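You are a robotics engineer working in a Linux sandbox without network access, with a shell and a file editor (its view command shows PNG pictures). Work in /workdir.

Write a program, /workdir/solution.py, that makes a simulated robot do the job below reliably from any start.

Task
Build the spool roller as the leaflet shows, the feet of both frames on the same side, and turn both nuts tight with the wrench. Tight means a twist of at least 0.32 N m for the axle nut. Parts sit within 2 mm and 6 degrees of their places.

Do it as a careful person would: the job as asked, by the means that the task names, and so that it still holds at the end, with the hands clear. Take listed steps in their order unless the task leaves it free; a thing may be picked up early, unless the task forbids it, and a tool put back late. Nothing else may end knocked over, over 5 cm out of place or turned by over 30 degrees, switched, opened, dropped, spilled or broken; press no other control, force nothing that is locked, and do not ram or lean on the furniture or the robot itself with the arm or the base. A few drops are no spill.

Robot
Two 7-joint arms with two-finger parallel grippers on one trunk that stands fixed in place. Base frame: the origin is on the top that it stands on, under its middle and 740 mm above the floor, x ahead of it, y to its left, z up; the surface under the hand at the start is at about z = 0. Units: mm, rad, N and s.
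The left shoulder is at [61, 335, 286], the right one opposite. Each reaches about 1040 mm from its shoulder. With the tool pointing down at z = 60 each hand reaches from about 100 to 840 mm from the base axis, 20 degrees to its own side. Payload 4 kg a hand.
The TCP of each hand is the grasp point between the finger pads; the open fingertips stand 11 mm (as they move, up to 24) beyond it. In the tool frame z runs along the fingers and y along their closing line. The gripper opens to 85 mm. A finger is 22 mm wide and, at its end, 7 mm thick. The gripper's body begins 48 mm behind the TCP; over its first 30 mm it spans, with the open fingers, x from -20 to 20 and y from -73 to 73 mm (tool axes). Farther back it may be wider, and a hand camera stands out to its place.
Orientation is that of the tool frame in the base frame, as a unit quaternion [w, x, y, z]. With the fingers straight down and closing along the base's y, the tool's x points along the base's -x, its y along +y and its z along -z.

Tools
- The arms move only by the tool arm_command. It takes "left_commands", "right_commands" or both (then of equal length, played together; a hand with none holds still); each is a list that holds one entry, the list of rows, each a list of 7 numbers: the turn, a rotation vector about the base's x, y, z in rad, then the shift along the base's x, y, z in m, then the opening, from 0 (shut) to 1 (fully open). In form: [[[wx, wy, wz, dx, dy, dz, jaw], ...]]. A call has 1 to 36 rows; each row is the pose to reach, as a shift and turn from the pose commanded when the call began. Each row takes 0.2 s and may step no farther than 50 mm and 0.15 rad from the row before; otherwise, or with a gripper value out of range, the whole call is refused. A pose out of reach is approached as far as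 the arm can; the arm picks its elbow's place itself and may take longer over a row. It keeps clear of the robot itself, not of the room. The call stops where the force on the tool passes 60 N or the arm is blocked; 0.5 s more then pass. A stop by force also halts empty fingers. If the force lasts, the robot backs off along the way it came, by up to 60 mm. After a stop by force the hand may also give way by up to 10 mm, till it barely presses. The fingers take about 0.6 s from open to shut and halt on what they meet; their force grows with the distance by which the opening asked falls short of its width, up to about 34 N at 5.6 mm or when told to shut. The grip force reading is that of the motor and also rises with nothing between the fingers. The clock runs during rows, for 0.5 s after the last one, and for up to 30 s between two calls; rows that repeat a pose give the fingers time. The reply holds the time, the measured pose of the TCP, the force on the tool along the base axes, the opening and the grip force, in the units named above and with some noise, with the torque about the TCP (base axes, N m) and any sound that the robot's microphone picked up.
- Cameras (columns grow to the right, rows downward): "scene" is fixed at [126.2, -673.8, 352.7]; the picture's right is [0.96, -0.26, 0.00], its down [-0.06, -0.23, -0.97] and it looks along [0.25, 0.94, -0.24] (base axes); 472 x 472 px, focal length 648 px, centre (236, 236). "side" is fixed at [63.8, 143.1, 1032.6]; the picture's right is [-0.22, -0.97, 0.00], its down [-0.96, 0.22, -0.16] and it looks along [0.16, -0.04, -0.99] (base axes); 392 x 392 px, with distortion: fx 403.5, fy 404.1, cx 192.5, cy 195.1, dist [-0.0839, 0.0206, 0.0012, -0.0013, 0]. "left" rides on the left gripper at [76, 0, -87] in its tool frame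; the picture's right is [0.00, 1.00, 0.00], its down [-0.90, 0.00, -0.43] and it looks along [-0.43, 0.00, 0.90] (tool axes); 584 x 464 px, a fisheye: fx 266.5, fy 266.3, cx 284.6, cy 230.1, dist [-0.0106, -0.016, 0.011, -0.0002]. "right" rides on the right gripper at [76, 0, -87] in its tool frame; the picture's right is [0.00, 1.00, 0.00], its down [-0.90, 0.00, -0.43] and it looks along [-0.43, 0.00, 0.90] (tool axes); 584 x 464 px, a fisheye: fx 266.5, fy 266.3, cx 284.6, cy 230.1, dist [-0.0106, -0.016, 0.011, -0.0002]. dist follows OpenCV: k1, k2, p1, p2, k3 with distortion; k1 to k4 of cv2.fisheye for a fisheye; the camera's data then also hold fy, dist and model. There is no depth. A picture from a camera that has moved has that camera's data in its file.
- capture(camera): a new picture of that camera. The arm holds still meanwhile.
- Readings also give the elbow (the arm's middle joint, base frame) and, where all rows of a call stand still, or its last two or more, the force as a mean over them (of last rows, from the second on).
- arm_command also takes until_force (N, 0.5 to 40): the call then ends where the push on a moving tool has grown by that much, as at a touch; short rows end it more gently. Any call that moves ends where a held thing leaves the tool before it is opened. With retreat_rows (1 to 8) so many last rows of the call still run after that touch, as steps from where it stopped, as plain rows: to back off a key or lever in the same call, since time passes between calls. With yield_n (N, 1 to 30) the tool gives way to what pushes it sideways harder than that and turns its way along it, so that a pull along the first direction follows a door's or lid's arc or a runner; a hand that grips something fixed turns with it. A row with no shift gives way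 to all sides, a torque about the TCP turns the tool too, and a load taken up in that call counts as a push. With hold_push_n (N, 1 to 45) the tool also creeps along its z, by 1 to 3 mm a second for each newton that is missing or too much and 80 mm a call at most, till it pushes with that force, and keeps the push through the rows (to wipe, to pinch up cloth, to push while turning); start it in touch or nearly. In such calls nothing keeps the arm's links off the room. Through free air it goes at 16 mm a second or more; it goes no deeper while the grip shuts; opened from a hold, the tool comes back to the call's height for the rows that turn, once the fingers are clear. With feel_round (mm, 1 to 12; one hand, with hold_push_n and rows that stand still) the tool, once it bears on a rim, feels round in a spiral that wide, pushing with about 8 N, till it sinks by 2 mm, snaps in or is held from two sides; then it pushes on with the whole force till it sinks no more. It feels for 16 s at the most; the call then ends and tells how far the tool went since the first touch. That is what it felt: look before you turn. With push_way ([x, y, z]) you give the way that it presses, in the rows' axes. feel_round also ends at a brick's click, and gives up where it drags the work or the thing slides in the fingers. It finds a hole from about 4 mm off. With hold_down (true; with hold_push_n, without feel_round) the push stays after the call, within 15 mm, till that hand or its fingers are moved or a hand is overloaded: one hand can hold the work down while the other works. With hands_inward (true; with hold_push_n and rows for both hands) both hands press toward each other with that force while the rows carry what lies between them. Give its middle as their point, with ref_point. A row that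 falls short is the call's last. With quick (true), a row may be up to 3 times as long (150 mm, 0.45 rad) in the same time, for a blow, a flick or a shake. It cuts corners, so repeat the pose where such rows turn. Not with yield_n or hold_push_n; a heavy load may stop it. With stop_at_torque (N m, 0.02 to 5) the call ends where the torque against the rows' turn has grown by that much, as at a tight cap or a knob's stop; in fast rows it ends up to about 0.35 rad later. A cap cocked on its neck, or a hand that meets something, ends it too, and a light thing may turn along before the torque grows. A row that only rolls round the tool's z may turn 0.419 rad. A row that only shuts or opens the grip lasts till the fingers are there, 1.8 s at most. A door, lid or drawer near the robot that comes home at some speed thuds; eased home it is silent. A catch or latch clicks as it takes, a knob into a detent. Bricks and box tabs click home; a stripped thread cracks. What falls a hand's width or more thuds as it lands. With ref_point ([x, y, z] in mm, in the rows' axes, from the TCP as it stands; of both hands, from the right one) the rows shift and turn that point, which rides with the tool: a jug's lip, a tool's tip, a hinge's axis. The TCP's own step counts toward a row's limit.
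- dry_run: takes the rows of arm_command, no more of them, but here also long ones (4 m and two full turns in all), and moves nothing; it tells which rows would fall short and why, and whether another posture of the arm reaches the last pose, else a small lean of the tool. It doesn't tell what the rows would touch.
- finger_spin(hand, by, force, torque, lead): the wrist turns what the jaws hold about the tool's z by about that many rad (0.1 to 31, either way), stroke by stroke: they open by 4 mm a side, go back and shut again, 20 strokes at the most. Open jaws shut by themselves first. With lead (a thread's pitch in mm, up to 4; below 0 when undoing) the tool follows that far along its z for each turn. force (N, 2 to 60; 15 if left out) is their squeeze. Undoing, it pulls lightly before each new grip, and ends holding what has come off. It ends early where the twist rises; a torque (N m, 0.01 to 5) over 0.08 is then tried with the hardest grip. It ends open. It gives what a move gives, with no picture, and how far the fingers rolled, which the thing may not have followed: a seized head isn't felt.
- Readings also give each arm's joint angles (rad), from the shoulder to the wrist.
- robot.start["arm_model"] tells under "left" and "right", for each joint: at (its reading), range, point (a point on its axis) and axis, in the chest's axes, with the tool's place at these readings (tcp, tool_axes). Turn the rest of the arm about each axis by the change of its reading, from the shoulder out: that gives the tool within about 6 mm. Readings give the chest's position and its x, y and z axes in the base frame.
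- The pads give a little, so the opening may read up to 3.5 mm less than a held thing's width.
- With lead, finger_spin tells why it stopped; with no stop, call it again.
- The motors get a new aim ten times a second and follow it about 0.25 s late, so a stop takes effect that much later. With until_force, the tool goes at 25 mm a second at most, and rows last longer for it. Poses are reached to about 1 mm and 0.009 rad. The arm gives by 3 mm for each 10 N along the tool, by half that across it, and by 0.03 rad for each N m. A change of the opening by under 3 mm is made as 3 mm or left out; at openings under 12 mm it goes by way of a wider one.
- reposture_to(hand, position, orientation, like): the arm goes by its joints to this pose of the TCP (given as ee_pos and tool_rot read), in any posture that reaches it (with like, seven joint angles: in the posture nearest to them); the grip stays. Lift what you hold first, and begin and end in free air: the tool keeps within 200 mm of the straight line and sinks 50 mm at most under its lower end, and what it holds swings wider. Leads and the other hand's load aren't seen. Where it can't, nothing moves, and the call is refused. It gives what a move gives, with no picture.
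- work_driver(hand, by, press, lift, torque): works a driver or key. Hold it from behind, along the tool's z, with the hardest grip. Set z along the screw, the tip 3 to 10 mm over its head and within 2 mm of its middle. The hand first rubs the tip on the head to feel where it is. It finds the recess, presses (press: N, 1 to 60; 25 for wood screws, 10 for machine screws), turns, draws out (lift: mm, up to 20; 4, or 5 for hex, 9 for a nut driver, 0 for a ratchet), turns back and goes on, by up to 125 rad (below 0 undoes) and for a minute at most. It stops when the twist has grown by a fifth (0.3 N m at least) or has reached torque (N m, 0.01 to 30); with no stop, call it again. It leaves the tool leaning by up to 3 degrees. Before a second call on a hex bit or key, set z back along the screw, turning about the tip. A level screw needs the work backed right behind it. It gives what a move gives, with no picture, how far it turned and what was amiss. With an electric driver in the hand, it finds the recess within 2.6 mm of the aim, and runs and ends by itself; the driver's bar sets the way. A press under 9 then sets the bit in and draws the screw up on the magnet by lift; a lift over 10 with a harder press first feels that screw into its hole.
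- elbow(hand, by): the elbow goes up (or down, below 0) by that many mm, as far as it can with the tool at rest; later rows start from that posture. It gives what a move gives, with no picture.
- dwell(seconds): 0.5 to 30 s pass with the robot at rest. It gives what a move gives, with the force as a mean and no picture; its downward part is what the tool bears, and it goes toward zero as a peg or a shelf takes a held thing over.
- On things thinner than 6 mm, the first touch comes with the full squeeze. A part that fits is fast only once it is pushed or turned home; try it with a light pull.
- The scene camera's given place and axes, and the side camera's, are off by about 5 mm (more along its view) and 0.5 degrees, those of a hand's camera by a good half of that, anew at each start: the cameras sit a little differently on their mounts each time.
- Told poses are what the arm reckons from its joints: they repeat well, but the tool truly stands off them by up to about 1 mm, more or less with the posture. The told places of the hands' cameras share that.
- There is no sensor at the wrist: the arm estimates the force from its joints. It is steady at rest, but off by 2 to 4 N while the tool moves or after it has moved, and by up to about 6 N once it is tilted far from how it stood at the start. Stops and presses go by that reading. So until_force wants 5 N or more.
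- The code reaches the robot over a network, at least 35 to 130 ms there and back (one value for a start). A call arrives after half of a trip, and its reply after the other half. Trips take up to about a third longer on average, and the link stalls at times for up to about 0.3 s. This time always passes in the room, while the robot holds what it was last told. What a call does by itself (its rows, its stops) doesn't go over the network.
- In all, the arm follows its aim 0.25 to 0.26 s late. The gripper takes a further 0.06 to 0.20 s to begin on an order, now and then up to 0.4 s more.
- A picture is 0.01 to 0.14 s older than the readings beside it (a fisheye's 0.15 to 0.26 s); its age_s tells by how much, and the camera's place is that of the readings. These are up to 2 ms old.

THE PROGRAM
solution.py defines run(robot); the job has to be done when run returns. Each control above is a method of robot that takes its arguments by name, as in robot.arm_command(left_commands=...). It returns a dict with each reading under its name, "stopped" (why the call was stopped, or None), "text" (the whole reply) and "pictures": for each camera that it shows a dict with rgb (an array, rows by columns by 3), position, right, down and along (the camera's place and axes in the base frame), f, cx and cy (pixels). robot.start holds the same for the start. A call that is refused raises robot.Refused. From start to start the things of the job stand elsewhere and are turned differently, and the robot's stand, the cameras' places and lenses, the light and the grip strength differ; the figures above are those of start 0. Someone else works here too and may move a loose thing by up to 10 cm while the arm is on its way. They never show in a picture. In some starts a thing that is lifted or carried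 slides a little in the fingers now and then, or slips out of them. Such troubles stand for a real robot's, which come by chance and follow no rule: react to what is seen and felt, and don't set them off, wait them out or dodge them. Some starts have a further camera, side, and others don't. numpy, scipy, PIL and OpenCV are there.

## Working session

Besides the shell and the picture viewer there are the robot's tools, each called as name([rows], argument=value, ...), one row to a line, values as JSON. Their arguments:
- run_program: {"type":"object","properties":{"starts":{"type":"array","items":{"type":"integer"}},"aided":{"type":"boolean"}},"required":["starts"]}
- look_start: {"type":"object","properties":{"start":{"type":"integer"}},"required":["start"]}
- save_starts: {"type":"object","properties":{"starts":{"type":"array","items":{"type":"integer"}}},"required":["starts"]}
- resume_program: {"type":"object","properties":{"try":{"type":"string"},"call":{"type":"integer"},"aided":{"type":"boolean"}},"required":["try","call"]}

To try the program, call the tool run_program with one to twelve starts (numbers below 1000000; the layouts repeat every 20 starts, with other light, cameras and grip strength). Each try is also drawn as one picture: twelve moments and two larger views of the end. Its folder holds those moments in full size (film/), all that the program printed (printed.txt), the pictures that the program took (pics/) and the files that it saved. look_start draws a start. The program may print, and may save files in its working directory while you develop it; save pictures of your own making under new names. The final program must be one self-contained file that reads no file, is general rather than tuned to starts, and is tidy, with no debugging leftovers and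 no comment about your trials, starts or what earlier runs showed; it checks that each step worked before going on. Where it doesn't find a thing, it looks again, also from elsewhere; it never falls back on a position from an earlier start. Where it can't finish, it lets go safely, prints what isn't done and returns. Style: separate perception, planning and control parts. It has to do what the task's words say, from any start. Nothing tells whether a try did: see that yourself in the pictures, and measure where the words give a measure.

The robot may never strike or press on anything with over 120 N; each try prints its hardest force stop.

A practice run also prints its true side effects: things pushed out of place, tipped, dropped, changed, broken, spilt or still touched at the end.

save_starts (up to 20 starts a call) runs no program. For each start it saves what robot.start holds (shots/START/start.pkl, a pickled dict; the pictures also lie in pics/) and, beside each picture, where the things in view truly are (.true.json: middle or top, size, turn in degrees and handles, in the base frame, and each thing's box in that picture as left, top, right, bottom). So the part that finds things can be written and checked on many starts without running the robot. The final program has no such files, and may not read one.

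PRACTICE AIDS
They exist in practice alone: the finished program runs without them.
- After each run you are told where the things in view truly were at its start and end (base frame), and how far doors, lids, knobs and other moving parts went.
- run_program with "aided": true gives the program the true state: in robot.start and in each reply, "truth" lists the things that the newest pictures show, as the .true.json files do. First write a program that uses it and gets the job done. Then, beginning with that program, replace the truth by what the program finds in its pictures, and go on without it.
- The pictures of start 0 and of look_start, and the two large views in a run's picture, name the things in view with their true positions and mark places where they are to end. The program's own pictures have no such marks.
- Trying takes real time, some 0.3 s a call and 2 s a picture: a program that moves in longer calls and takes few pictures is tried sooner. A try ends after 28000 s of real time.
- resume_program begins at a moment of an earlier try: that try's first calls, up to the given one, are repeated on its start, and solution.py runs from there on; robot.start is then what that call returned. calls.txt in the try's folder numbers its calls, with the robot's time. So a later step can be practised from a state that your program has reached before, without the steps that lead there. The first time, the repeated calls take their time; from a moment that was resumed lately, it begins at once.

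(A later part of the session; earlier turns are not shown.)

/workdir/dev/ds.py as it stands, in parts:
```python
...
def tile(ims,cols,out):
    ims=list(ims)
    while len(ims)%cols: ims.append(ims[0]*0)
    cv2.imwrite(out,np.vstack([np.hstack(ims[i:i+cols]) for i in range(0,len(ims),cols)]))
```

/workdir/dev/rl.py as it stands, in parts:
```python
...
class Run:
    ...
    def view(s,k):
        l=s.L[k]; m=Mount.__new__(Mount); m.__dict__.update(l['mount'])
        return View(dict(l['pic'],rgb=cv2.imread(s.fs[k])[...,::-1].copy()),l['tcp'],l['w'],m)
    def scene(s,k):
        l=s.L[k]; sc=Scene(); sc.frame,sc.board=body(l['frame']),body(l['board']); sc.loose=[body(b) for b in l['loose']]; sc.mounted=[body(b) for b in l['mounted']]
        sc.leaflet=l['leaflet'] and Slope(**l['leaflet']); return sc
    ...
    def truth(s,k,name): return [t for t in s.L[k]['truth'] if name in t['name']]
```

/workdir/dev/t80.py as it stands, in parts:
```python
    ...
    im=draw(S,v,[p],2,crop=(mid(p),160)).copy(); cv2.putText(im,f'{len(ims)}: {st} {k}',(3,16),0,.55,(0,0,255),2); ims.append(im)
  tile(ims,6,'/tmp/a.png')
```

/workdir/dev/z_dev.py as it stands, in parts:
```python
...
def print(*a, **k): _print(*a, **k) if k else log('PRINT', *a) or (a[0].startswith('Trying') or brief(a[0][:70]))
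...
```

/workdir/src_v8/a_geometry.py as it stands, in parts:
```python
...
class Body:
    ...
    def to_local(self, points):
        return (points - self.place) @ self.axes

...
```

run_program(starts=[308,309,310,311,314,315,316,317,319], aided=true)

```text
start 308: the program crashed; ended at 288 s after 157 calls; force stops 0; side effects: none; picture: runs/023_start308/film.png
truly, at the start (base frame, mm): axle spacer middle [218.0, 368.0, 4.0], turned -11.0 degrees; axle spacer middle [284.0, 369.0, 4.0], turned 128.0 degrees; skate bearing middle [240.0, 328.0, 23.0], turned -90.0 degrees; skate bearing middle [240.0, 278.0, 23.0], turned -90.0 degrees; flanged roller middle [401.0, 290.0, 17.0], turned 94.0 degrees; axle spacer middle [202.0, 220.0, 18.0], turned 50.0 degrees; axle spacer middle [182.0, -3.0, 18.0], turned -99.0 degrees; skate bearing middle [240.0, 228.0, 23.0], turned -90.0 degrees; skate bearing middle [240.0, 178.0, 23.0], turned -90.0 degrees; flanged roller middle [310.0, 164.0, 48.0], turned 66.0 degrees; side frame middle [321.0, -140.0, 28.0], turned -90.0 degrees; axle nut middle [255.0, -90.0, 25.0], turned -90.0 degrees; axle nut middle [255.0, -145.0, 25.0], turned -90.0 degrees; roller leaflet middle [504.0, 11.0, 133.0], turned -96.0 degrees; axle frame middle [246.0, 60.0, 70.0], turned -90.0 degrees; roller kit board middle [255.0, 60.0, 13.0], turned -90.0 degrees
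truly, at the end (base frame, mm): skate bearing middle [240.0, 328.0, 23.0], turned -90.0 degrees; skate bearing middle [240.0, 278.0, 23.0], turned -90.0 degrees; flanged roller middle [401.0, 290.0, 17.0], turned 94.0 degrees; axle spacer middle [202.0, 220.0, 18.0], turned 50.0 degrees; axle spacer middle [182.0, -3.0, 18.0], turned -99.0 degrees; skate bearing middle [240.0, 228.0, 23.0], turned -90.0 degrees; skate bearing middle [281.0, 64.0, 18.0], turned -157.0 degrees; flanged roller middle [310.0, 164.0, 48.0], turned 66.0 degrees; side frame middle [321.0, -140.0, 28.0], turned -90.0 degrees; axle nut middle [297.0, 25.0, 17.0], turned 100.0 degrees; axle nut middle [320.0, -25.0, 17.0], turned -60.0 degrees; spanner middle [187.0, -135.0, 28.0], turned -90.0 degrees; roller leaflet middle [504.0, 11.0, 133.0], turned -96.0 degrees; axle frame middle [246.0, 60.0, 70.0], turned -90.0 degrees; roller kit board middle [255.0, 60.0, 13.0], turned -90.0 degrees; teal t-shirt middle [242.0, -433.0, 44.0], its own corners (two of the hem, then the upper outer ends) [[251.0, -527.0, 3.0], [223.0, -423.0, 2.0], [371.0, -514.0, 12.0], [183.0, -502.0, 1.0]], the middle of its top edge [275.0, -323.0, 5.0], 12% lying open
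found14 |rnut 
 DROP-nut @[291, 27, 17] t180 RAKE1 @[297, 25, 17] t180 MOVED(None) |lnut OK |lbear/-8 
 DROP-bear @[279, 64, 18] t0 RAKE1 LOST ^^^^^^^^^^^^^^^^^^^^^
  File "solution.py", line 1308, in grasp
    grasps = sorted(self.grasps(part, self.relief(without=part)), key=lambda grasp: grasp.cost)
  File "solution.py", line 1293, in grasps
    for hold, arm in itertools.product(holds(part), self.arms):
                                       ~~~~~^^^^^^
  File "solution.py", line 2430, in holds
    h = _holds(part)
  File "solution.py", line 1175, in holds
    spares = [(21, -5, kind.width, 0, 2), (60, -9, 46, 0, 3), (50, 17.5, 28, np.pi / 2, 4)] * part.stray
             ~~~~~~~~~~~~~~~~~~~~~~~~~~~~~~~~~~~~~~~~~~~~~~~~~~~~~~~~~~~~~~~~~~~~~~~~~~~~~~~^~~~~~~~~~~~
TypeError: can't multiply sequence by non-int of type 'numpy.bool'
 t=288 wall=367
SystemError: harness

start 309: the program crashed; ended at 326 s after 177 calls; force stops 0; side effects: none; picture: runs/023_start309/film.png
truly, at the start (base frame, mm): axle spacer middle [220.0, -85.0, 18.0], turned -20.0 degrees; axle spacer middle [231.0, 34.0, 18.0], turned 124.0 degrees; skate bearing middle [290.0, 178.0, 23.0], turned -90.0 degrees; skate bearing middle [290.0, 128.0, 23.0], turned -90.0 degrees; flanged roller middle [409.0, 72.0, 48.0], turned -112.0 degrees; axle spacer middle [206.0, -28.0, 18.0], turned -133.0 degrees; axle spacer middle [185.0, 204.0, 6.0], turned 110.0 degrees; skate bearing middle [290.0, 78.0, 23.0], turned -90.0 degrees; skate bearing middle [290.0, 28.0, 23.0], turned -90.0 degrees; flanged roller middle [410.0, -88.0, 48.0], turned -61.0 degrees; side frame middle [371.0, -290.0, 28.0], turned -90.0 degrees; axle nut middle [305.0, -240.0, 25.0], turned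 -90.0 degrees; axle nut middle [305.0, -295.0, 25.0], turned -90.0 degrees; roller leaflet middle [579.0, -166.0, 133.0], turned -97.0 degrees; axle frame middle [296.0, -90.0, 70.0], turned -90.0 degrees; roller kit board middle [305.0, -90.0, 13.0], turned -90.0 degrees
truly, at the end (base frame, mm): axle spacer middle [290.0, -129.0, 26.0], turned -15.0 degrees; axle spacer middle [231.0, 34.0, 18.0], turned 124.0 degrees; skate bearing middle [290.0, 178.0, 23.0], turned -90.0 degrees; skate bearing middle [290.0, 128.0, 23.0], turned -90.0 degrees; flanged roller middle [409.0, 72.0, 48.0], turned -112.0 degrees; axle spacer middle [206.0, -28.0, 18.0], turned -133.0 degrees; axle spacer middle [185.0, 204.0, 6.0], turned 110.0 degrees; skate bearing middle [290.0, 78.0, 23.0], turned -90.0 degrees; skate bearing middle [290.0, 28.0, 23.0], turned -90.0 degrees; flanged roller middle [410.0, -88.0, 48.0], turned -61.0 degrees; side frame middle [371.0, -290.0, 28.0], turned -90.0 degrees; axle nut middle [306.0, -285.0, 21.0], turned 123.0 degrees; axle nut middle [305.0, -296.0, 25.0], turned -94.0 degrees; spanner middle [237.0, -285.0, 28.0], turned -90.0 degrees; axle frame middle [296.0, -90.0, 70.0], turned -90.0 degrees; roller leaflet middle [579.0, -166.0, 133.0], turned -97.0 degrees
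found14 |lnut 
 DROP-nut LOST |rspac 
 DROP-spac @[289, -128, 26] t0 RAKE1 LOST ^^^^^^^^^^^^^^^^^^^^^
  File "solution.py", line 1308, in grasp
    grasps = sorted(self.grasps(part, self.relief(without=part)), key=lambda grasp: grasp.cost)
  File "solution.py", line 1293, in grasps
    for hold, arm in itertools.product(holds(part), self.arms):
                                       ~~~~~^^^^^^
  File "solution.py", line 2430, in holds
    h = _holds(part)
  File "solution.py", line 1175, in holds
    spares = [(21, -5, kind.width, 0, 2), (60, -9, 46, 0, 3), (50, 17.5, 28, np.pi / 2, 4)] * part.stray
             ~~~~~~~~~~~~~~~~~~~~~~~~~~~~~~~~~~~~~~~~~~~~~~~~~~~~~~~~~~~~~~~~~~~~~~~~~~~~~~~^~~~~~~~~~~~
TypeError: can't multiply sequence by non-int of type 'numpy.bool'
 t=325 wall=396
SystemError: harness

start 310: the program crashed; ended at 331 s after 180 calls; force stops 0; side effects: none; picture: runs/023_start310/film.png
truly, at the start (base frame, mm): axle spacer middle [227.0, -3.0, 18.0], turned 179.0 degrees; axle spacer middle [282.0, 279.0, 7.0], turned -146.0 degrees; skate bearing middle [290.0, 228.0, 23.0], turned -90.0 degrees; skate bearing middle [290.0, 178.0, 23.0], turned -90.0 degrees; flanged roller middle [472.0, 184.0, 18.0], turned -98.0 degrees; axle spacer middle [185.0, 131.0, 4.0], turned -136.0 degrees; axle spacer middle [186.0, 177.0, 4.0], turned 95.0 degrees; skate bearing middle [290.0, 128.0, 23.0], turned -90.0 degrees; skate bearing middle [290.0, 78.0, 23.0], turned -90.0 degrees; flanged roller middle [393.0, -3.0, 48.0], turned -84.0 degrees; side frame middle [371.0, -240.0, 28.0], turned -90.0 degrees; axle nut middle [305.0, -190.0, 25.0], turned -90.0 degrees; axle nut middle [305.0, -245.0, 25.0], turned -90.0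 degrees; axle frame middle [296.0, -40.0, 70.0], turned -90.0 degrees; roller leaflet middle [557.0, -58.0, 133.0], turned -93.0 degrees; roller kit board middle [305.0, -40.0, 13.0], turned -90.0 degrees
truly, at the end (base frame, mm): axle spacer middle [307.0, -71.0, 26.0], turned -178.0 degrees; axle spacer middle [282.0, 279.0, 7.0], turned -146.0 degrees; skate bearing middle [290.0, 228.0, 23.0], turned -90.0 degrees; skate bearing middle [290.0, 178.0, 23.0], turned -90.0 degrees; flanged roller middle [472.0, 184.0, 18.0], turned -98.0 degrees; axle spacer middle [356.0, 70.0, 18.0], turned -106.0 degrees; axle spacer middle [186.0, 177.0, 4.0], turned 95.0 degrees; skate bearing middle [290.0, 128.0, 23.0], turned -90.0 degrees; skate bearing middle [290.0, 78.0, 23.0], turned -90.0 degrees; flanged roller middle [355.0, 145.0, 48.0], turned -55.0 degrees; side frame middle [371.0, -240.0, 28.0], turned -90.0 degrees; axle nut middle [304.0, -159.0, 17.0], turned -60.0 degrees; axle nut middle [305.0, -245.0, 25.0], turned -90.0 degrees; spanner middle [237.0, -235.0, 28.0], turned -90.0 degrees; axle frame middle [296.0, -40.0, 70.0], turned -90.0 degrees; roller kit board middle [305.0, -40.0, 13.0], turned -90.0 degrees
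found14 |rnut 
 DROP-nut @[302, -160, 17] t0 RAKE1 LOST |rspac 
 DROP-spac @[292, -72, 26] t0 RAKE1 @[307, -71, 26] t0 [found no way to take the spacer] |rroll @[307, -71, 26] t0 [found no way to take the spacer] @[307, -71, 26] t0 MOVED(None) |rspac OK ^^^^^^^^^^^^^^^^^^^^^
  File "solution.py", line 1308, in grasp
    grasps = sorted(self.grasps(part, self.relief(without=part)), key=lambda grasp: grasp.cost)
  File "solution.py", line 1293, in grasps
    for hold, arm in itertools.product(holds(part), self.arms):
                                       ~~~~~^^^^^^
  File "solution.py", line 2430, in holds
    h = _holds(part)
  File "solution.py", line 1175, in holds
    spares = [(21, -5, kind.width, 0, 2), (60, -9, 46, 0, 3), (50, 17.5, 28, np.pi / 2, 4)] * part.stray
             ~~~~~~~~~~~~~~~~~~~~~~~~~~~~~~~~~~~~~~~~~~~~~~~~~~~~~~~~~~~~~~~~~~~~~~~~~~~~~~~^~~~~~~~~~~~
TypeError: can't multiply sequence by non-int of type 'numpy.bool'
 t=330 wall=531
SystemError: harness

start 311: the program crashed; ended at 214 s after 121 calls; force stops 0; side effects: none; picture: runs/023_start311/film.png
truly, at the start (base frame, mm): axle spacer middle [233.0, 49.0, 4.0], turned 141.0 degrees; axle spacer middle [637.0, -65.0, 18.0], turned 31.0 degrees; skate bearing middle [272.0, -60.0, 23.0], turned 0.0 degrees; skate bearing middle [322.0, -60.0, 23.0], turned 0.0 degrees; flanged roller middle [417.0, 101.0, 18.0], turned 0.0 degrees; axle spacer middle [233.0, -56.0, 4.0], turned -155.0 degrees; axle spacer middle [592.0, -105.0, 18.0], turned -75.0 degrees; skate bearing middle [372.0, -60.0, 23.0], turned 0.0 degrees; skate bearing middle [422.0, -60.0, 23.0], turned 0.0 degrees; flanged roller middle [627.0, 23.0, 48.0], turned -137.0 degrees; side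 frame middle [740.0, 21.0, 28.0], turned 0.0 degrees; axle nut middle [690.0, -45.0, 25.0], turned 0.0 degrees; axle nut middle [745.0, -45.0, 25.0], turned 0.0 degrees; roller leaflet middle [582.0, 232.0, 133.0], turned 0.0 degrees; axle frame middle [540.0, -54.0, 70.0], turned 0.0 degrees; roller kit board middle [540.0, -45.0, 13.0], turned 0.0 degrees
truly, at the end (base frame, mm): axle spacer middle [233.0, 49.0, 4.0], turned 141.0 degrees; axle spacer middle [641.0, -68.0, 18.0], turned 26.0 degrees; skate bearing middle [272.0, -60.0, 23.0], turned 0.0 degrees; skate bearing middle [322.0, -60.0, 23.0], turned 0.0 degrees; flanged roller middle [417.0, 101.0, 18.0], turned 0.0 degrees; axle spacer middle [233.0, -56.0, 4.0], turned -155.0 degrees; axle spacer middle [592.0, -105.0, 18.0], turned -75.0 degrees; skate bearing middle [372.0, -60.0, 23.0], turned 0.0 degrees; skate bearing middle [422.0, -60.0, 23.0], turned 0.0 degrees; flanged roller middle [627.0, 23.0, 48.0], turned -137.0 degrees; side frame middle [740.0, 21.0, 28.0], turned 0.0 degrees; axle nut middle [745.0, -45.0, 25.0], turned 0.0 degrees; spanner middle [735.0, -113.0, 28.0], turned 0.0 degrees; axle frame middle [540.0, -54.0, 70.0], turned 0.0 degrees; roller kit board middle [540.0, -45.0, 13.0], turned 0.0 degrees; roller leaflet middle [582.0, 232.0, 133.0], turned 0.0 degrees
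found14 |rnut*/8 [the nut slipped out of the fingers] |rnut [the fingers missed the nut] |rspac 
 DROP-spac @[637, -68, 18] t0 RAKE1 LOST ^^^^^^^^^^^^^^^^^^^^^
  File "solution.py", line 1308, in grasp
    grasps = sorted(self.grasps(part, self.relief(without=part)), key=lambda grasp: grasp.cost)
  File "solution.py", line 1293, in grasps
    for hold, arm in itertools.product(holds(part), self.arms):
                                       ~~~~~^^^^^^
  File "solution.py", line 2430, in holds
    h = _holds(part)
  File "solution.py", line 1175, in holds
    spares = [(21, -5, kind.width, 0, 2), (60, -9, 46, 0, 3), (50, 17.5, 28, np.pi / 2, 4)] * part.stray
             ~~~~~~~~~~~~~~~~~~~~~~~~~~~~~~~~~~~~~~~~~~~~~~~~~~~~~~~~~~~~~~~~~~~~~~~~~~~~~~~^~~~~~~~~~~~
TypeError: can't multiply sequence by non-int of type 'numpy.bool'
 t=214 wall=274
SystemError: harness

start 314: the program crashed; ended at 341 s after 183 calls; force stops 0; side effects: none; picture: runs/023_start314/film.png
truly, at the start (base frame, mm): axle spacer middle [410.0, 208.0, 18.0], turned -167.0 degrees; axle spacer middle [244.0, -106.0, 18.0], turned -4.0 degrees; skate bearing middle [290.0, 178.0, 23.0], turned -90.0 degrees; skate bearing middle [290.0, 128.0, 23.0], turned -90.0 degrees; flanged roller middle [399.0, -1.0, 48.0], turned 169.0 degrees; axle spacer middle [226.0, -40.0, 18.0], turned 87.0 degrees; axle spacer middle [210.0, -149.0, 18.0], turned -105.0 degrees; skate bearing middle [290.0, 78.0, 23.0], turned -90.0 degrees; skate bearing middle [290.0, 28.0, 23.0], turned -90.0 degrees; flanged roller middle [385.0, 153.0, 48.0], turned -38.0 degrees; side frame middle [371.0, -290.0, 28.0], turned -90.0 degrees; axle nut middle [305.0, -240.0, 25.0], turned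 -90.0 degrees; axle nut middle [305.0, -295.0, 25.0], turned -90.0 degrees; axle frame middle [296.0, -90.0, 70.0], turned -90.0 degrees; roller leaflet middle [568.0, 5.0, 133.0], turned -89.0 degrees; roller kit board middle [305.0, -90.0, 13.0], turned -90.0 degrees
truly, at the end (base frame, mm): axle spacer middle [410.0, 208.0, 18.0], turned -167.0 degrees; axle spacer middle [244.0, -106.0, 18.0], turned -4.0 degrees; skate bearing middle [290.0, 178.0, 23.0], turned -90.0 degrees; skate bearing middle [290.0, 128.0, 23.0], turned -90.0 degrees; flanged roller middle [352.0, -91.0, 48.0], turned 127.0 degrees; axle spacer middle [226.0, -40.0, 18.0], turned 87.0 degrees; axle spacer middle [210.0, -149.0, 18.0], turned -105.0 degrees; skate bearing middle [290.0, 78.0, 23.0], turned -90.0 degrees; skate bearing middle [290.0, 28.0, 23.0], turned -90.0 degrees; flanged roller middle [385.0, 153.0, 48.0], turned -38.0 degrees; side frame middle [371.0, -290.0, 28.0], turned -90.0 degrees; axle nut middle [355.0, 65.0, 17.0], turned -75.0 degrees; axle nut middle [305.0, -295.0, 25.0], turned -90.0 degrees; spanner middle [237.0, -285.0, 28.0], turned -90.0 degrees; axle frame middle [296.0, -90.0, 70.0], turned -90.0 degrees; roller kit board middle [305.0, -90.0, 13.0], turned -90.0 degrees
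found14 |lnut 
 DROP-nut @[310, -180, 17] t0 RAKE1 @[339, -180, 17] t0 |lnut [the fingers missed the nut] @[338, -80, 17] t0 |lnut*/-8 |lnut OK |lroll 
 DROP-roll @[356, -90, 48] t0 RAKE1 LOST ^^^^^^^^^^^^^^^^^^^^^
  File "solution.py", line 1308, in grasp
    grasps = sorted(self.grasps(part, self.relief(without=part)), key=lambda grasp: grasp.cost)
  File "solution.py", line 1293, in grasps
    for hold, arm in itertools.product(holds(part), self.arms):
                                       ~~~~~^^^^^^
  File "solution.py", line 2430, in holds
    h = _holds(part)
  File "solution.py", line 1175, in holds
    spares = [(21, -5, kind.width, 0, 2), (60, -9, 46, 0, 3), (50, 17.5, 28, np.pi / 2, 4)] * part.stray
             ~~~~~~~~~~~~~~~~~~~~~~~~~~~~~~~~~~~~~~~~~~~~~~~~~~~~~~~~~~~~~~~~~~~~~~~~~~~~~~~^~~~~~~~~~~~
TypeError: can't multiply sequence by non-int of type 'numpy.bool'
 t=340 wall=445
SystemError: harness

start 315: the program crashed; ended at 261 s after 141 calls; force stops 0; side effects: none; picture: runs/023_start315/film.png
truly, at the start (base frame, mm): axle spacer middle [259.0, 1.0, 18.0], turned 60.0 degrees; axle spacer middle [500.0, -159.0, 6.0], turned 0.0 degrees; skate bearing middle [272.0, -60.0, 23.0], turned 0.0 degrees; skate bearing middle [322.0, -60.0, 23.0], turned 0.0 degrees; flanged roller middle [511.0, 23.0, 48.0], turned -107.0 degrees; axle spacer middle [519.0, -101.0, 18.0], turned 50.0 degrees; axle spacer middle [615.0, -117.0, 18.0], turned 165.0 degrees; skate bearing middle [372.0, -60.0, 23.0], turned 0.0 degrees; skate bearing middle [422.0, -60.0, 23.0], turned 0.0 degrees; flanged roller middle [418.0, 27.0, 48.0], turned 128.0 degrees; side frame middle [740.0, 21.0, 28.0], turned 0.0 degrees; axle nut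 middle [690.0, -45.0, 25.0], turned 0.0 degrees; axle nut middle [745.0, -45.0, 25.0], turned 0.0 degrees; roller leaflet middle [440.0, 208.0, 133.0], turned -5.0 degrees; axle frame middle [540.0, -54.0, 70.0], turned 0.0 degrees; roller kit board middle [540.0, -45.0, 13.0], turned 0.0 degrees
truly, at the end (base frame, mm): axle spacer middle [259.0, 1.0, 18.0], turned 60.0 degrees; axle spacer middle [500.0, -159.0, 6.0], turned 0.0 degrees; skate bearing middle [272.0, -60.0, 23.0], turned 0.0 degrees; skate bearing middle [322.0, -60.0, 23.0], turned 0.0 degrees; flanged roller middle [511.0, 23.0, 48.0], turned -107.0 degrees; axle spacer middle [519.0, -101.0, 18.0], turned 50.0 degrees; axle spacer middle [615.0, -117.0, 18.0], turned 165.0 degrees; skate bearing middle [372.0, -60.0, 23.0], turned 0.0 degrees; skate bearing middle [457.0, -117.0, 18.0], turned -15.0 degrees; flanged roller middle [418.0, 27.0, 48.0], turned 128.0 degrees; side frame middle [740.0, 21.0, 28.0], turned 0.0 degrees; axle nut middle [350.0, 5.0, 17.0], turned 15.0 degrees; axle nut middle [745.0, -45.0, 25.0], turned 0.0 degrees; spanner middle [735.0, -113.0, 28.0], turned 0.0 degrees; axle frame middle [540.0, -54.0, 70.0], turned 0.0 degrees; roller kit board middle [540.0, -45.0, 13.0], turned 0.0 degrees
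found14 |rnut*/-8 |rnut 
 DROP-nut @[346, 6, 17] t0 RAKE1 @[371, 6, 17] t0 |rnut OK |rbear 
 DROP-bear @[422, -60, 23] t0 |rbear OK ^^^^^^^^^^^^^^^^^^^^^
  File "solution.py", line 1308, in grasp
    grasps = sorted(self.grasps(part, self.relief(without=part)), key=lambda grasp: grasp.cost)
  File "solution.py", line 1293, in grasps
    for hold, arm in itertools.product(holds(part), self.arms):
                                       ~~~~~^^^^^^
  File "solution.py", line 2430, in holds
    h = _holds(part)
  File "solution.py", line 1175, in holds
    spares = [(21, -5, kind.width, 0, 2), (60, -9, 46, 0, 3), (50, 17.5, 28, np.pi / 2, 4)] * part.stray
             ~~~~~~~~~~~~~~~~~~~~~~~~~~~~~~~~~~~~~~~~~~~~~~~~~~~~~~~~~~~~~~~~~~~~~~~~~~~~~~~^~~~~~~~~~~~
TypeError: can't multiply sequence by non-int of type 'numpy.bool'
 t=261 wall=358
SystemError: harness

start 316: the program crashed; ended at 409 s after 210 calls; force stops 0; side effects: none; picture: runs/023_start316/film.png
truly, at the start (base frame, mm): axle spacer middle [181.0, -37.0, 18.0], turned -156.0 degrees; axle spacer middle [177.0, -78.0, 18.0], turned 117.0 degrees; skate bearing middle [240.0, 228.0, 23.0], turned -90.0 degrees; skate bearing middle [240.0, 178.0, 23.0], turned -90.0 degrees; flanged roller middle [308.0, -70.0, 48.0], turned -170.0 degrees; axle spacer middle [120.0, 230.0, 4.0], turned -111.0 degrees; axle spacer middle [181.0, -129.0, 18.0], turned -127.0 degrees; skate bearing middle [240.0, 128.0, 23.0], turned -90.0 degrees; skate bearing middle [240.0, 78.0, 23.0], turned -90.0 degrees; flanged roller middle [356.0, 100.0, 48.0], turned 165.0 degrees; side frame middle [321.0, -240.0, 28.0], turned -90.0 degrees; axle nut middle [255.0, -190.0, 25.0], turned -90.0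 degrees; axle nut middle [255.0, -245.0, 25.0], turned -90.0 degrees; roller leaflet middle [512.0, -2.0, 133.0], turned -86.0 degrees; axle frame middle [246.0, -40.0, 70.0], turned -90.0 degrees; roller kit board middle [255.0, -40.0, 13.0], turned -90.0 degrees
truly, at the end (base frame, mm): axle spacer middle [181.0, -37.0, 18.0], turned -156.0 degrees; axle spacer middle [177.0, -78.0, 18.0], turned 117.0 degrees; skate bearing middle [240.0, 228.0, 23.0], turned -90.0 degrees; skate bearing middle [240.0, 178.0, 23.0], turned -90.0 degrees; flanged roller middle [308.0, -70.0, 48.0], turned -170.0 degrees; axle spacer middle [120.0, 230.0, 4.0], turned -111.0 degrees; axle spacer middle [181.0, -129.0, 18.0], turned -127.0 degrees; skate bearing middle [321.0, -34.0, 18.0], turned 14.0 degrees; skate bearing middle [251.0, 111.0, 25.0], turned -150.0 degrees; flanged roller middle [356.0, 100.0, 48.0], turned 165.0 degrees; side frame middle [321.0, -240.0, 28.0], turned -90.0 degrees; axle nut middle [264.0, -26.0, 25.0], turned 27.0 degrees; axle nut middle [255.0, -245.0, 25.0], turned -90.0 degrees; spanner middle [187.0, -235.0, 28.0], turned -90.0 degrees; axle frame middle [246.0, -40.0, 70.0], turned -90.0 degrees; roller kit board middle [255.0, -40.0, 13.0], turned -90.0 degrees
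found13 |lnut 
 DROP-nut LOST |rbear 
 DROP-bear @[251, 111, 25] t90 MOVED(None) |lbear/-8 OK [something is in the way of the bearing] ^^^^^^^^^^^^^^^^^^^^^
  File "solution.py", line 1308, in grasp
    grasps = sorted(self.grasps(part, self.relief(without=part)), key=lambda grasp: grasp.cost)
  File "solution.py", line 1293, in grasps
    for hold, arm in itertools.product(holds(part), self.arms):
                                       ~~~~~^^^^^^
  File "solution.py", line 2430, in holds
    h = _holds(part)
  File "solution.py", line 1175, in holds
    spares = [(21, -5, kind.width, 0, 2), (60, -9, 46, 0, 3), (50, 17.5, 28, np.pi / 2, 4)] * part.stray
             ~~~~~~~~~~~~~~~~~~~~~~~~~~~~~~~~~~~~~~~~~~~~~~~~~~~~~~~~~~~~~~~~~~~~~~~~~~~~~~~^~~~~~~~~~~~
TypeError: can't multiply sequence by non-int of type 'numpy.bool'
 t=409 wall=508
SystemError: harness

start 317: the program crashed; ended at 222 s after 128 calls; force stops 0; side effects: none; picture: runs/023_start317/film.png
truly, at the start (base frame, mm): axle spacer middle [230.0, 280.0, 18.0], turned -90.0 degrees; axle spacer middle [206.0, 115.0, 18.0], turned 168.0 degrees; skate bearing middle [290.0, 278.0, 23.0], turned -90.0 degrees; skate bearing middle [290.0, 228.0, 23.0], turned -90.0 degrees; flanged roller middle [402.0, 108.0, 48.0], turned 37.0 degrees; axle spacer middle [200.0, -34.0, 18.0], turned 39.0 degrees; axle spacer middle [247.0, 29.0, 18.0], turned -17.0 degrees; skate bearing middle [290.0, 178.0, 23.0], turned -90.0 degrees; skate bearing middle [290.0, 128.0, 23.0], turned -90.0 degrees; flanged roller middle [368.0, -77.0, 48.0], turned -3.0 degrees; side frame middle [371.0, -190.0, 28.0], turned -90.0 degrees; axle nut middle [305.0, -140.0, 25.0], turned -90.0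 degrees; axle nut middle [305.0, -195.0, 25.0], turned -90.0 degrees; roller leaflet middle [550.0, 83.0, 133.0], turned -93.0 degrees; axle frame middle [296.0, 10.0, 70.0], turned -90.0 degrees; spanner middle [237.0, -185.0, 28.0], turned -90.0 degrees
truly, at the end (base frame, mm): 
found14 |rnut 
 DROP-nut LOST |rbear 
 DROP-bear @[] RAKE1 @[] |rbear OK ^^^^^^^^^^^^^^^^^^^^^
  File "solution.py", line 1308, in grasp
    grasps = sorted(self.grasps(part, self.relief(without=part)), key=lambda grasp: grasp.cost)
  File "solution.py", line 1293, in grasps
    for hold, arm in itertools.product(holds(part), self.arms):
                                       ~~~~~^^^^^^
  File "solution.py", line 2430, in holds
    h = _holds(part)
  File "solution.py", line 1175, in holds
    spares = [(21, -5, kind.width, 0, 2), (60, -9, 46, 0, 3), (50, 17.5, 28, np.pi / 2, 4)] * part.stray
             ~~~~~~~~~~~~~~~~~~~~~~~~~~~~~~~~~~~~~~~~~~~~~~~~~~~~~~~~~~~~~~~~~~~~~~~~~~~~~~~^~~~~~~~~~~~
TypeError: can't multiply sequence by non-int of type 'numpy.bool'
 t=222 wall=307
SystemError: harness

start 319: the program crashed; ended at 245 s after 132 calls; force stops 0; side effects: none; picture: runs/023_start319/film.png
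truly, at the start (base frame, mm): axle spacer middle [185.0, 249.0, 4.0], turned 171.0 degrees; axle spacer middle [259.0, 134.0, 18.0], turned 87.0 degrees; skate bearing middle [290.0, 278.0, 23.0], turned -90.0 degrees; skate bearing middle [290.0, 228.0, 23.0], turned -90.0 degrees; flanged roller middle [411.0, 93.0, 48.0], turned 0.0 degrees; axle spacer middle [206.0, -6.0, 18.0], turned 40.0 degrees; axle spacer middle [190.0, 99.0, 6.0], turned -90.0 degrees; skate bearing middle [290.0, 178.0, 23.0], turned -90.0 degrees; skate bearing middle [290.0, 128.0, 23.0], turned -90.0 degrees; flanged roller middle [408.0, 191.0, 48.0], turned 175.0 degrees; side frame middle [371.0, -190.0, 28.0], turned -90.0 degrees; axle nut middle [305.0, -140.0, 25.0], turned -90.0 degrees; axle nut middle [305.0, -195.0, 25.0], turned -90.0 degrees; roller leaflet middle [554.0, 7.0, 133.0], turned -89.0 degrees; axle frame middle [296.0, 10.0, 70.0], turned -90.0 degrees; roller kit board middle [305.0, 10.0, 13.0], turned -90.0 degrees
truly, at the end (base frame, mm): axle spacer middle [185.0, 249.0, 4.0], turned 171.0 degrees; axle spacer middle [259.0, 134.0, 18.0], turned 87.0 degrees; skate bearing middle [290.0, 278.0, 23.0], turned -90.0 degrees; skate bearing middle [290.0, 228.0, 23.0], turned -90.0 degrees; flanged roller middle [411.0, 93.0, 48.0], turned 0.0 degrees; axle spacer middle [355.0, 135.0, 18.0], turned 42.0 degrees; axle spacer middle [190.0, 99.0, 6.0], turned -90.0 degrees; skate bearing middle [290.0, 178.0, 23.0], turned -90.0 degrees; skate bearing middle [290.0, 128.0, 23.0], turned -90.0 degrees; flanged roller middle [408.0, 191.0, 48.0], turned 175.0 degrees; side frame middle [371.0, -190.0, 28.0], turned -90.0 degrees; axle nut middle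 [313.0, -112.0, 17.0], turned -61.0 degrees; axle nut middle [305.0, -195.0, 25.0], turned -90.0 degrees; spanner middle [237.0, -185.0, 28.0], turned -90.0 degrees; axle frame middle [296.0, 10.0, 70.0], turned -90.0 degrees; roller kit board middle [305.0, 10.0, 13.0], turned -90.0 degrees
SQUARE0.1 found14 |rnut 
 DROP-nut @[311, -113, 17] t0 RAKE1 LOST |rspac 
 DROP-spac @[206, -5, 18] t0 RAKE1 @[229, -6, 18] t0 |rspac OK ^^^^^^^^^^^^^^^^^^^^^
  File "solution.py", line 1308, in grasp
    grasps = sorted(self.grasps(part, self.relief(without=part)), key=lambda grasp: grasp.cost)
  File "solution.py", line 1293, in grasps
    for hold, arm in itertools.product(holds(part), self.arms):
                                       ~~~~~^^^^^^
  File "solution.py", line 2430, in holds
    h = _holds(part)
  File "solution.py", line 1175, in holds
    spares = [(21, -5, kind.width, 0, 2), (60, -9, 46, 0, 3), (50, 17.5, 28, np.pi / 2, 4)] * part.stray
             ~~~~~~~~~~~~~~~~~~~~~~~~~~~~~~~~~~~~~~~~~~~~~~~~~~~~~~~~~~~~~~~~~~~~~~~~~~~~~~~^~~~~~~~~~~~
TypeError: can't multiply sequence by non-int of type 'numpy.bool'
 t=245 wall=328
SystemError: harness
```

```bash
cd /workdir; for s in 308 309 310 311 314 315 319; do echo == $s; grep -E " rake<|touch<rake|## @|RAKE" runs/023_start$s/log.txt | cut -c1-215 | sed 's/T \[[^]]*\]//; s/q [-0-9. ]* / /' | head -8; done; grep -n -A14 "|rnut\*/8" runs/023_start311/log.txt | cut -c1-260
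```

```text
== 308
  82.4 ## @[291, 27, 17] t180
  96.2 r touch<rake<run<run [292.4  29.2  46.6] y-119.8 t-8.0 r201 d [0.  0.5 0.2] F [0.6 0.  0.5]  w 0.0  W121
  97.5 r touch<rake<run<run [292.5  29.3  44.8] y-119.8 t-8.0 r201 d [0.1 0.6 4.4] F [0.5 0.3 1.6]  w 0.0  stopped in row 4 (right hand): the force on the tool changed by as much as
 100.3 r rake<run<run<run [324.3  28.7  43.3] y-119.8 t-8.0 r203 d [-0.2 -0.6 -0.3] F [-0.6  0.4  0.7]  w 0.0  W132
 102.0 ## RAKE1
 108.0 ## @[297, 25, 17] t180
 210.2 ## @[279, 64, 18] t0
 220.7 l touch<rake<run<run [283.1  63.6  46.1] y-0.0 t8.1 r72 d [ 0.4  0.3 -0.8] F [-0.1  0.7  1.3]  w 0.0  W285
== 309
 231.6 ## @[289, -128, 26] t0
 243.7 r touch<rake<run<run [ 283.5 -122.8   53.6] y-45.3 t-16.1 r219 d [-0.8  0.4  1.4] F [-0.5 -0.4  1.8]  w 0.0  stopped in row 33 (right hand): the force on the tool changed by
 246.5 r rake<run<run<run [261.5 -99.7  52.7] y-45.3 t-16.1 r216 d [0.6 0.5 0.3] F [ 1.  -1.9  0.3]  w 0.0  W307
 248.3 ## RAKE1
== 310
  79.0 ## @[302, -160, 17] t0
  90.6 r touch<rake<run<run [ 305.1 -160.6   46.7] y-30.0 t8.3 r312 d [0.1 0.4 0.3] F [-0.4  0.5 -0.7]  w 0.0  W116
  92.1 r touch<rake<run<run [ 305.  -160.4   44.8] y-30.0 t8.2 r312 d [0.  0.6 4.4] F [-0.6  0.6  0.7]  w 0.0  stopped in row 4 (right hand): the force on the tool changed by as mu
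  94.8 r rake<run<run<run [ 336.2 -153.1   43.6] y-30.0 t8.3 r312 d [ 0.3 -1.   0. ] F [-0.3  0.1 -0.1]  w 0.0  W124
  96.6 ## RAKE1
 175.1 ## @[292, -72, 26] t0
 193.1 r touch<rake<run<run [292.9 -59.2  53.8] y-269.8 t0.2 r82 d [ 0.6 -0.1  0.7] F [-1.4  0.9  1. ]  w 0.0  W251
 194.2 r touch<rake<run<run [292.8 -59.3  53.8] y-269.8 t0.2 r82 d [ 0.5 -0.2  3.7] F [-1.2  0.5  0.2]  w 0.0  stopped in row 2 (right hand): the force on the tool changed by as muc
== 311
 141.5 ## @[637, -68, 18] t0
 152.1 r touch<rake<run<run [636.  -67.7  46.7] y-255.2 t0.0 r74 d [-0.   0.   0.1] F [0.9 0.3 1.2]  w 0.0  W186
 153.5 r touch<rake<run<run [636.5 -67.7  45.6] y-255.2 t0.0 r74 d [0.5 0.  3.5] F [0.7 0.5 1.2]  w 0.0  stopped in row 3 (right hand): the force on the tool changed by as much as 
 156.3 r rake<run<run<run [668.5 -67.8  44.2] y-255.2 t0.0 r77 d [ 0.  -0.1 -0.2] F [ 2.3 -0.3  0.9]  w 0.0  W198
 158.1 ## RAKE1
== 314
 122.3 ## @[310, -180, 17] t0
 135.1 l touch<rake<run<run [ 309.  -183.1   46.7] y75.3 t-7.9 r154 d [-0.4  0.5  0.3] F [ 0.2  0.8 -0.2]  w 0.0  W161
 136.5 l touch<rake<run<run [ 309.1 -184.2   45. ] y75.2 t-7.9 r154 d [-0.3 -0.6  4.6] F [-1.  -0.3  3.2]  w 0.0  stopped in row 4 (left hand): the force on the tool changed by as 
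 139.3 l rake<run<run<run [ 341.4 -183.7   45. ] y75.3 t-7.9 r150 d [0.3 0.5 1.2] F [-2.7  0.6  3.2]  w 0.0  W176
 141.0 ## RAKE1
 145.8 ## @[339, -180, 17] t0
 164.8 ## @[338, -80, 17] t0
 252.2 ## @[356, -90, 48] t0
== 315
 113.1 ## @[346, 6, 17] t0
 126.8 r touch<rake<run<run [347.1   5.5  45.6] y-164.8 t-0.0 r123 d [ 0.1 -0.1  0.5] F [0.4 1.6 1.6]  w 0.0  W163
 128.1 r touch<rake<run<run [347.4   5.7  44.5] y-164.8 t-0.0 r123 d [0.4 0.1 3.9] F [-0.2  1.7  2. ]  w 0.0  stopped in row 3 (right hand): the force on the tool changed by as muc
 130.8 r rake<run<run<run [378.7   5.3  44.4] y-164.8 t0.1 r127 d [-0.7 -0.4  1.1] F [-1.5  2.1  4.9]  w 0.0  W179
 132.6 ## RAKE1
 138.1 ## @[371, 6, 17] t0
 230.8 ## @[422, -60, 23] t0
== 319
  93.5 ## @[311, -113, 17] t0
 104.6 r touch<rake<run<run [ 314.4 -115.2   46.1] y-15.2 t8.2 r325 d [ 0.2  0.1 -0.3] F [ 1.   0.9 -1.2]  w 0.0  W127
 106.1 r touch<rake<run<run [ 314.9 -115.    44.5] y-15.2 t8.1 r325 d [0.7 0.3 4.1] F [ 1.8  1.2 -0.5]  w 0.0  stopped in row 4 (right hand): the force on the tool changed by as muc
 109.0 r rake<run<run<run [342.  -98.8  43.4] y-15.2 t8.2 r324 d [-0.6  0.2  0.1] F [-0.5  0.6 -0.4]  w 0.0  W138
 110.8 ## RAKE1
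 187.0 ## @[206, -5, 18] t0
 198.2 r touch<rake<run<run [206.3  -5.2  46.8] y30.0 t-0.1 r325 d [-0.   0.2  0.2] F [ 1.   0.4 -1.8]  w 0.0  W253
 199.6 r touch<rake<run<run [206.4  -5.3  45.8] y30.0 t-0.1 r325 d [0.1 0.1 3.7] F [ 1.3  0.9 -1.3]  w 0.0  stopped in row 3 (right hand): the force on the tool changed by as much as 
72:  84.3 ## |rnut*/8
73-  84.3 grasp Pose(place=array([686.81, -43.8 ,  46.71]), yaw=np.float64(2.6480473711060766), tilt=np.float64(0.13962634015954636)) [-0.45 -0.   21.61] 6.441047651548762
74-  86.4 r go<pick<take<fetch [687.  -43.9 121.8] y-208.4 t8.0 r115 d [ 0.2 -0.1  0. ] F [ 0.1 -0.4  1. ] T [-0.03  0.08 -0.07] w 23.1 q 0.4 1.0 -0.3   W102
75-  90.5 r touch<pick<take<fetch [687.1 -44.   46.4] y-208.4 t7.9 r113 d [ 0.3 -0.2 -0.3] F [ 0.8 -0.9 -1.7] T [ 0.03  0.06 -0.11] w 22.9 q 0.4 1.1 -0.3   W105
76-  91.7 r nudge<grip<pick<take [687.1 -43.9  46.5] y-208.4 t7.9 r113 d [ 0.3 -0.1 -0.2] F [ 0.7 -0.8 -1.6] T [ 0.03  0.08 -0.13] w 13.2 q 0.4 1.1 -0.3   W109
77-  93.1 r go<rise<pick<take [687.  -44.   62.9] y-208.4 t8.0 r113 d [ 0.2 -0.2  0.4] F [ 2.2  0.  -1.6] T [-0.09  0.24 -0.21] w 13.2 q 0.4 1.1 -0.3   W112
78-  97.3 r travel<put<lay_down<fetch [390.3   5.2 164.8] y-180.0 t7.9 r108 d [-0.4  0.2 41.6] F [ 1.  -0.4 -1.3] T [0.1  0.23 0.07] w 0.0 q 0.5 0.5 -0.5 stopped in row 14 (right hand): the held thing left the tool; the commanded pose is now th ['heard: thud']
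79-  97.3 ## [the nut slipped out of the fingers]
80-  97.3 PRINT Trying again: the nut slipped out of the fingers.
81-  98.3 r nudge<grip<release<free_hand [390.3   5.3 164.8] y-180.1 t7.8 r109 d [0.  0.1 0. ] F [ 1.  -0.5 -1.2] T [0.12 0.24 0.08] w 8.0 q 0.5 0.5 -0.5   W121
82-  99.3 r go<rise<clear_axle<free_hand [390.1   5.3 165.7] y-180.1 t7.8 r109 d [-0.2  0.1  0.3] F [ 0.6 -0.5 -1.9] T [0.08 0.17 0.01] w 8.0 q 0.5 0.5 -0.5   W122
83- 103.5 r travel<look_from<look_for<fetch [448.9   4.9 224.7] y90.0 t0.2 r44 d [ 0.4 -0.7 -0.3] F [2.6 0.5 1. ] T [-0.25  0.44 -0.08] w 85.3 q 0.6 0.6 -0.2   W126
84- 104.6 r look_from<look_for<fetch<attempt [448.9   4.9 224.8] y-269.9 t0.2 r44 d [ 0.4 -0.7 -0.2] F [2.7 0.4 1. ] T [-0.23  0.47 -0.08] w 85.3 q 0.6 0.6 -0.2   W127
85- 104.6 look 14
86- 108.1 r travel<take<fetch<attempt [372.1  11.  120. ] y-263.4 t0.2 r42 d [-0.5  0.1 -0.4] F [ 2.6  0.8 -0.4] T [-0.28  0.26  0.05] w 22.5 q 0.7 0.6 -0.2   W132
```

```bash
cd /workdir; sed -n 86,100p runs/023_start311/log.txt | cut -c1-230; cd dev; cat > t82.py <<'E'
from rl import *
ims=[]
for name,ks in (('023_start311',(14,15,16)),('023_start309',(13,14,15)),('023_start317',(13,14,15)),('023_start316',(13,15,17))):
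    R=Run(name)
    for k in ks:
        sc=R.scene(k); v=R.view(k)
        print(name,k,R.L[k]['why'][:14],[(sc.board.to_local(np.array(t['centre'])).round()+[0,0,7],t['tilt']) for t in R.truth(k,'nut')])
        im=v.rgb[...,::-1].copy(); cv2.putText(im,f'{name[-3:]} {k}',(3,16),0,.55,(0,0,255),2); ims.append(im)
tile(ims,3,'/tmp/a.png')
E
python3 t82.py
```

```text
 108.1 r travel<take<fetch<attempt [372.1  11.  120. ] y-263.4 t0.2 r42 d [-0.5  0.1 -0.4] F [ 2.6  0.8 -0.4] T [-0.28  0.26  0.05] w 22.5 q 0.7 0.6 -0.2   W132
 109.3 r take<fetch<attempt<<genexpr> [372.2  11.1 120.4] y-263.4 t0.2 r42 d [-0.4  0.2  0. ] F [ 2.4  0.8 -0.4] T [-0.29  0.22  0.03] w 22.5 q 0.7 0.6 -0.2   W133
 109.3 look 15
 109.3 look_again nut [372.62  10.91  17.26] up s0.98 truth-est [ 1.38  0.09 -0.26] tilt 180 moved 0.1
 109.3 ## |rnut
 109.3 grasp Pose(place=array([372.62,  10.91,  39.69]), yaw=np.float64(1.6829461440853577), tilt=np.float64(0.0)) [ 0.    0.   22.43] 0.2606589258747443
 111.5 r go<pick<take<fetch [372.2  11.1 120.3] y-263.4 t0.2 r42 d [-0.4  0.2 -0.1] F [ 2.3  0.9 -0.3] T [-0.28  0.23  0.06] w 22.5 q 0.7 0.6 -0.2   W138
 115.7 r touch<pick<take<fetch [372.6  10.8  39.4] y-263.4 t-0.2 r40 d [-0.  -0.1 -0.3] F [ 0.4 -0.2  2.2] T [-0.03  0.25 -0.01] w 22.5 q 0.7 0.7 -0.2   W143
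 116.9 r nudge<grip<pick<take [372.7  10.8  39.4] y-263.4 t-0.2 r40 d [ 0.1 -0.1 -0.3] F [ 0.4 -0.1  2.2] T [-0.05  0.26  0.  ] w 0.0 q 0.7 0.7 -0.2   W144
 118.0 r nudge<grip<release<pick [372.6  10.8  39.4] y-263.4 t-0.2 r40 d [-0.  -0.1 -0.3] F [ 0.5 -0.3  2.2] T [-0.02  0.26 -0.01] w 8.0 q 0.7 0.7 -0.2   W145
 118.0 ## [the fingers missed the nut]
 118.0 PRINT Trying again: the fingers missed the nut.
 119.0 r nudge<grip<release<free_hand [372.6  10.8  39.4] y-263.4 t-0.2 r40 d [-0.  -0.1 -0.3] F [ 0.5 -0.2  2.2] T [-0.04  0.24 -0.01] w 16.8 q 0.7 0.7 -0.2   W146
 120.8 r go<rise<clear_axle<free_hand [373.2  10.8 164.6] y-263.4 t-0.3 r43 d [ 0.6 -0.1  0.4] F [ 1.  -1.7 -0.6] T [ 0.12  0.1  -0.19] w 16.8 q 0.7 0.5 -0.2   W148
 124.4 r travel<take<fetch<attempt [636.1 -64.7 119.9] y-254.8 t0.2 r75 d [ 0.   0.4 -0.5] F [ 1.8  1.  -0.1] T [-0.31  0.31 -0.01] w 22.9 q 0.3 0.9 -0.2   W152
023_start311 14 look_from<look [(array([-164.,   56.,   17.]), 180), (array([207.,   0.,  25.]), 0)]
023_start311 15 take<fetch<att [(array([-164.,   56.,   17.]), 180), (array([207.,   0.,  25.]), 0)]
023_start311 16 take<fetch<att [(array([-253.,   47.,   17.]), 180), (array([207.,   0.,  25.]), 0)]
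023_start309 13 look_from<cali [(array([150.,   0.,  25.]), 0), (array([205.,   1.,  25.]), 0)]
023_start309 14 look_from<cali [(array([150.,   0.,  25.]), 0), (array([205.,   1.,  25.]), 0)]
023_start309 15 calibrate<use< [(array([150.,   0.,  25.]), 0), (array([205.,   1.,  25.]), 0)]
023_start317 13 look_from<look []
023_start317 14 look_from<look []
023_start317 15 look_from<look []
023_start316 13 look_from<cali [(array([150.,   0.,  25.]), 0), (array([205.,   0.,  25.]), 0)]
023_start316 15 calibrate<use< [(array([150.,   0.,  25.]), 0), (array([205.,   0.,  25.]), 0)]
023_start316 17 calibrate<use< [(array([150.,   0.,  25.]), 0), (array([205.,   0.,  25.]), 0)]
```

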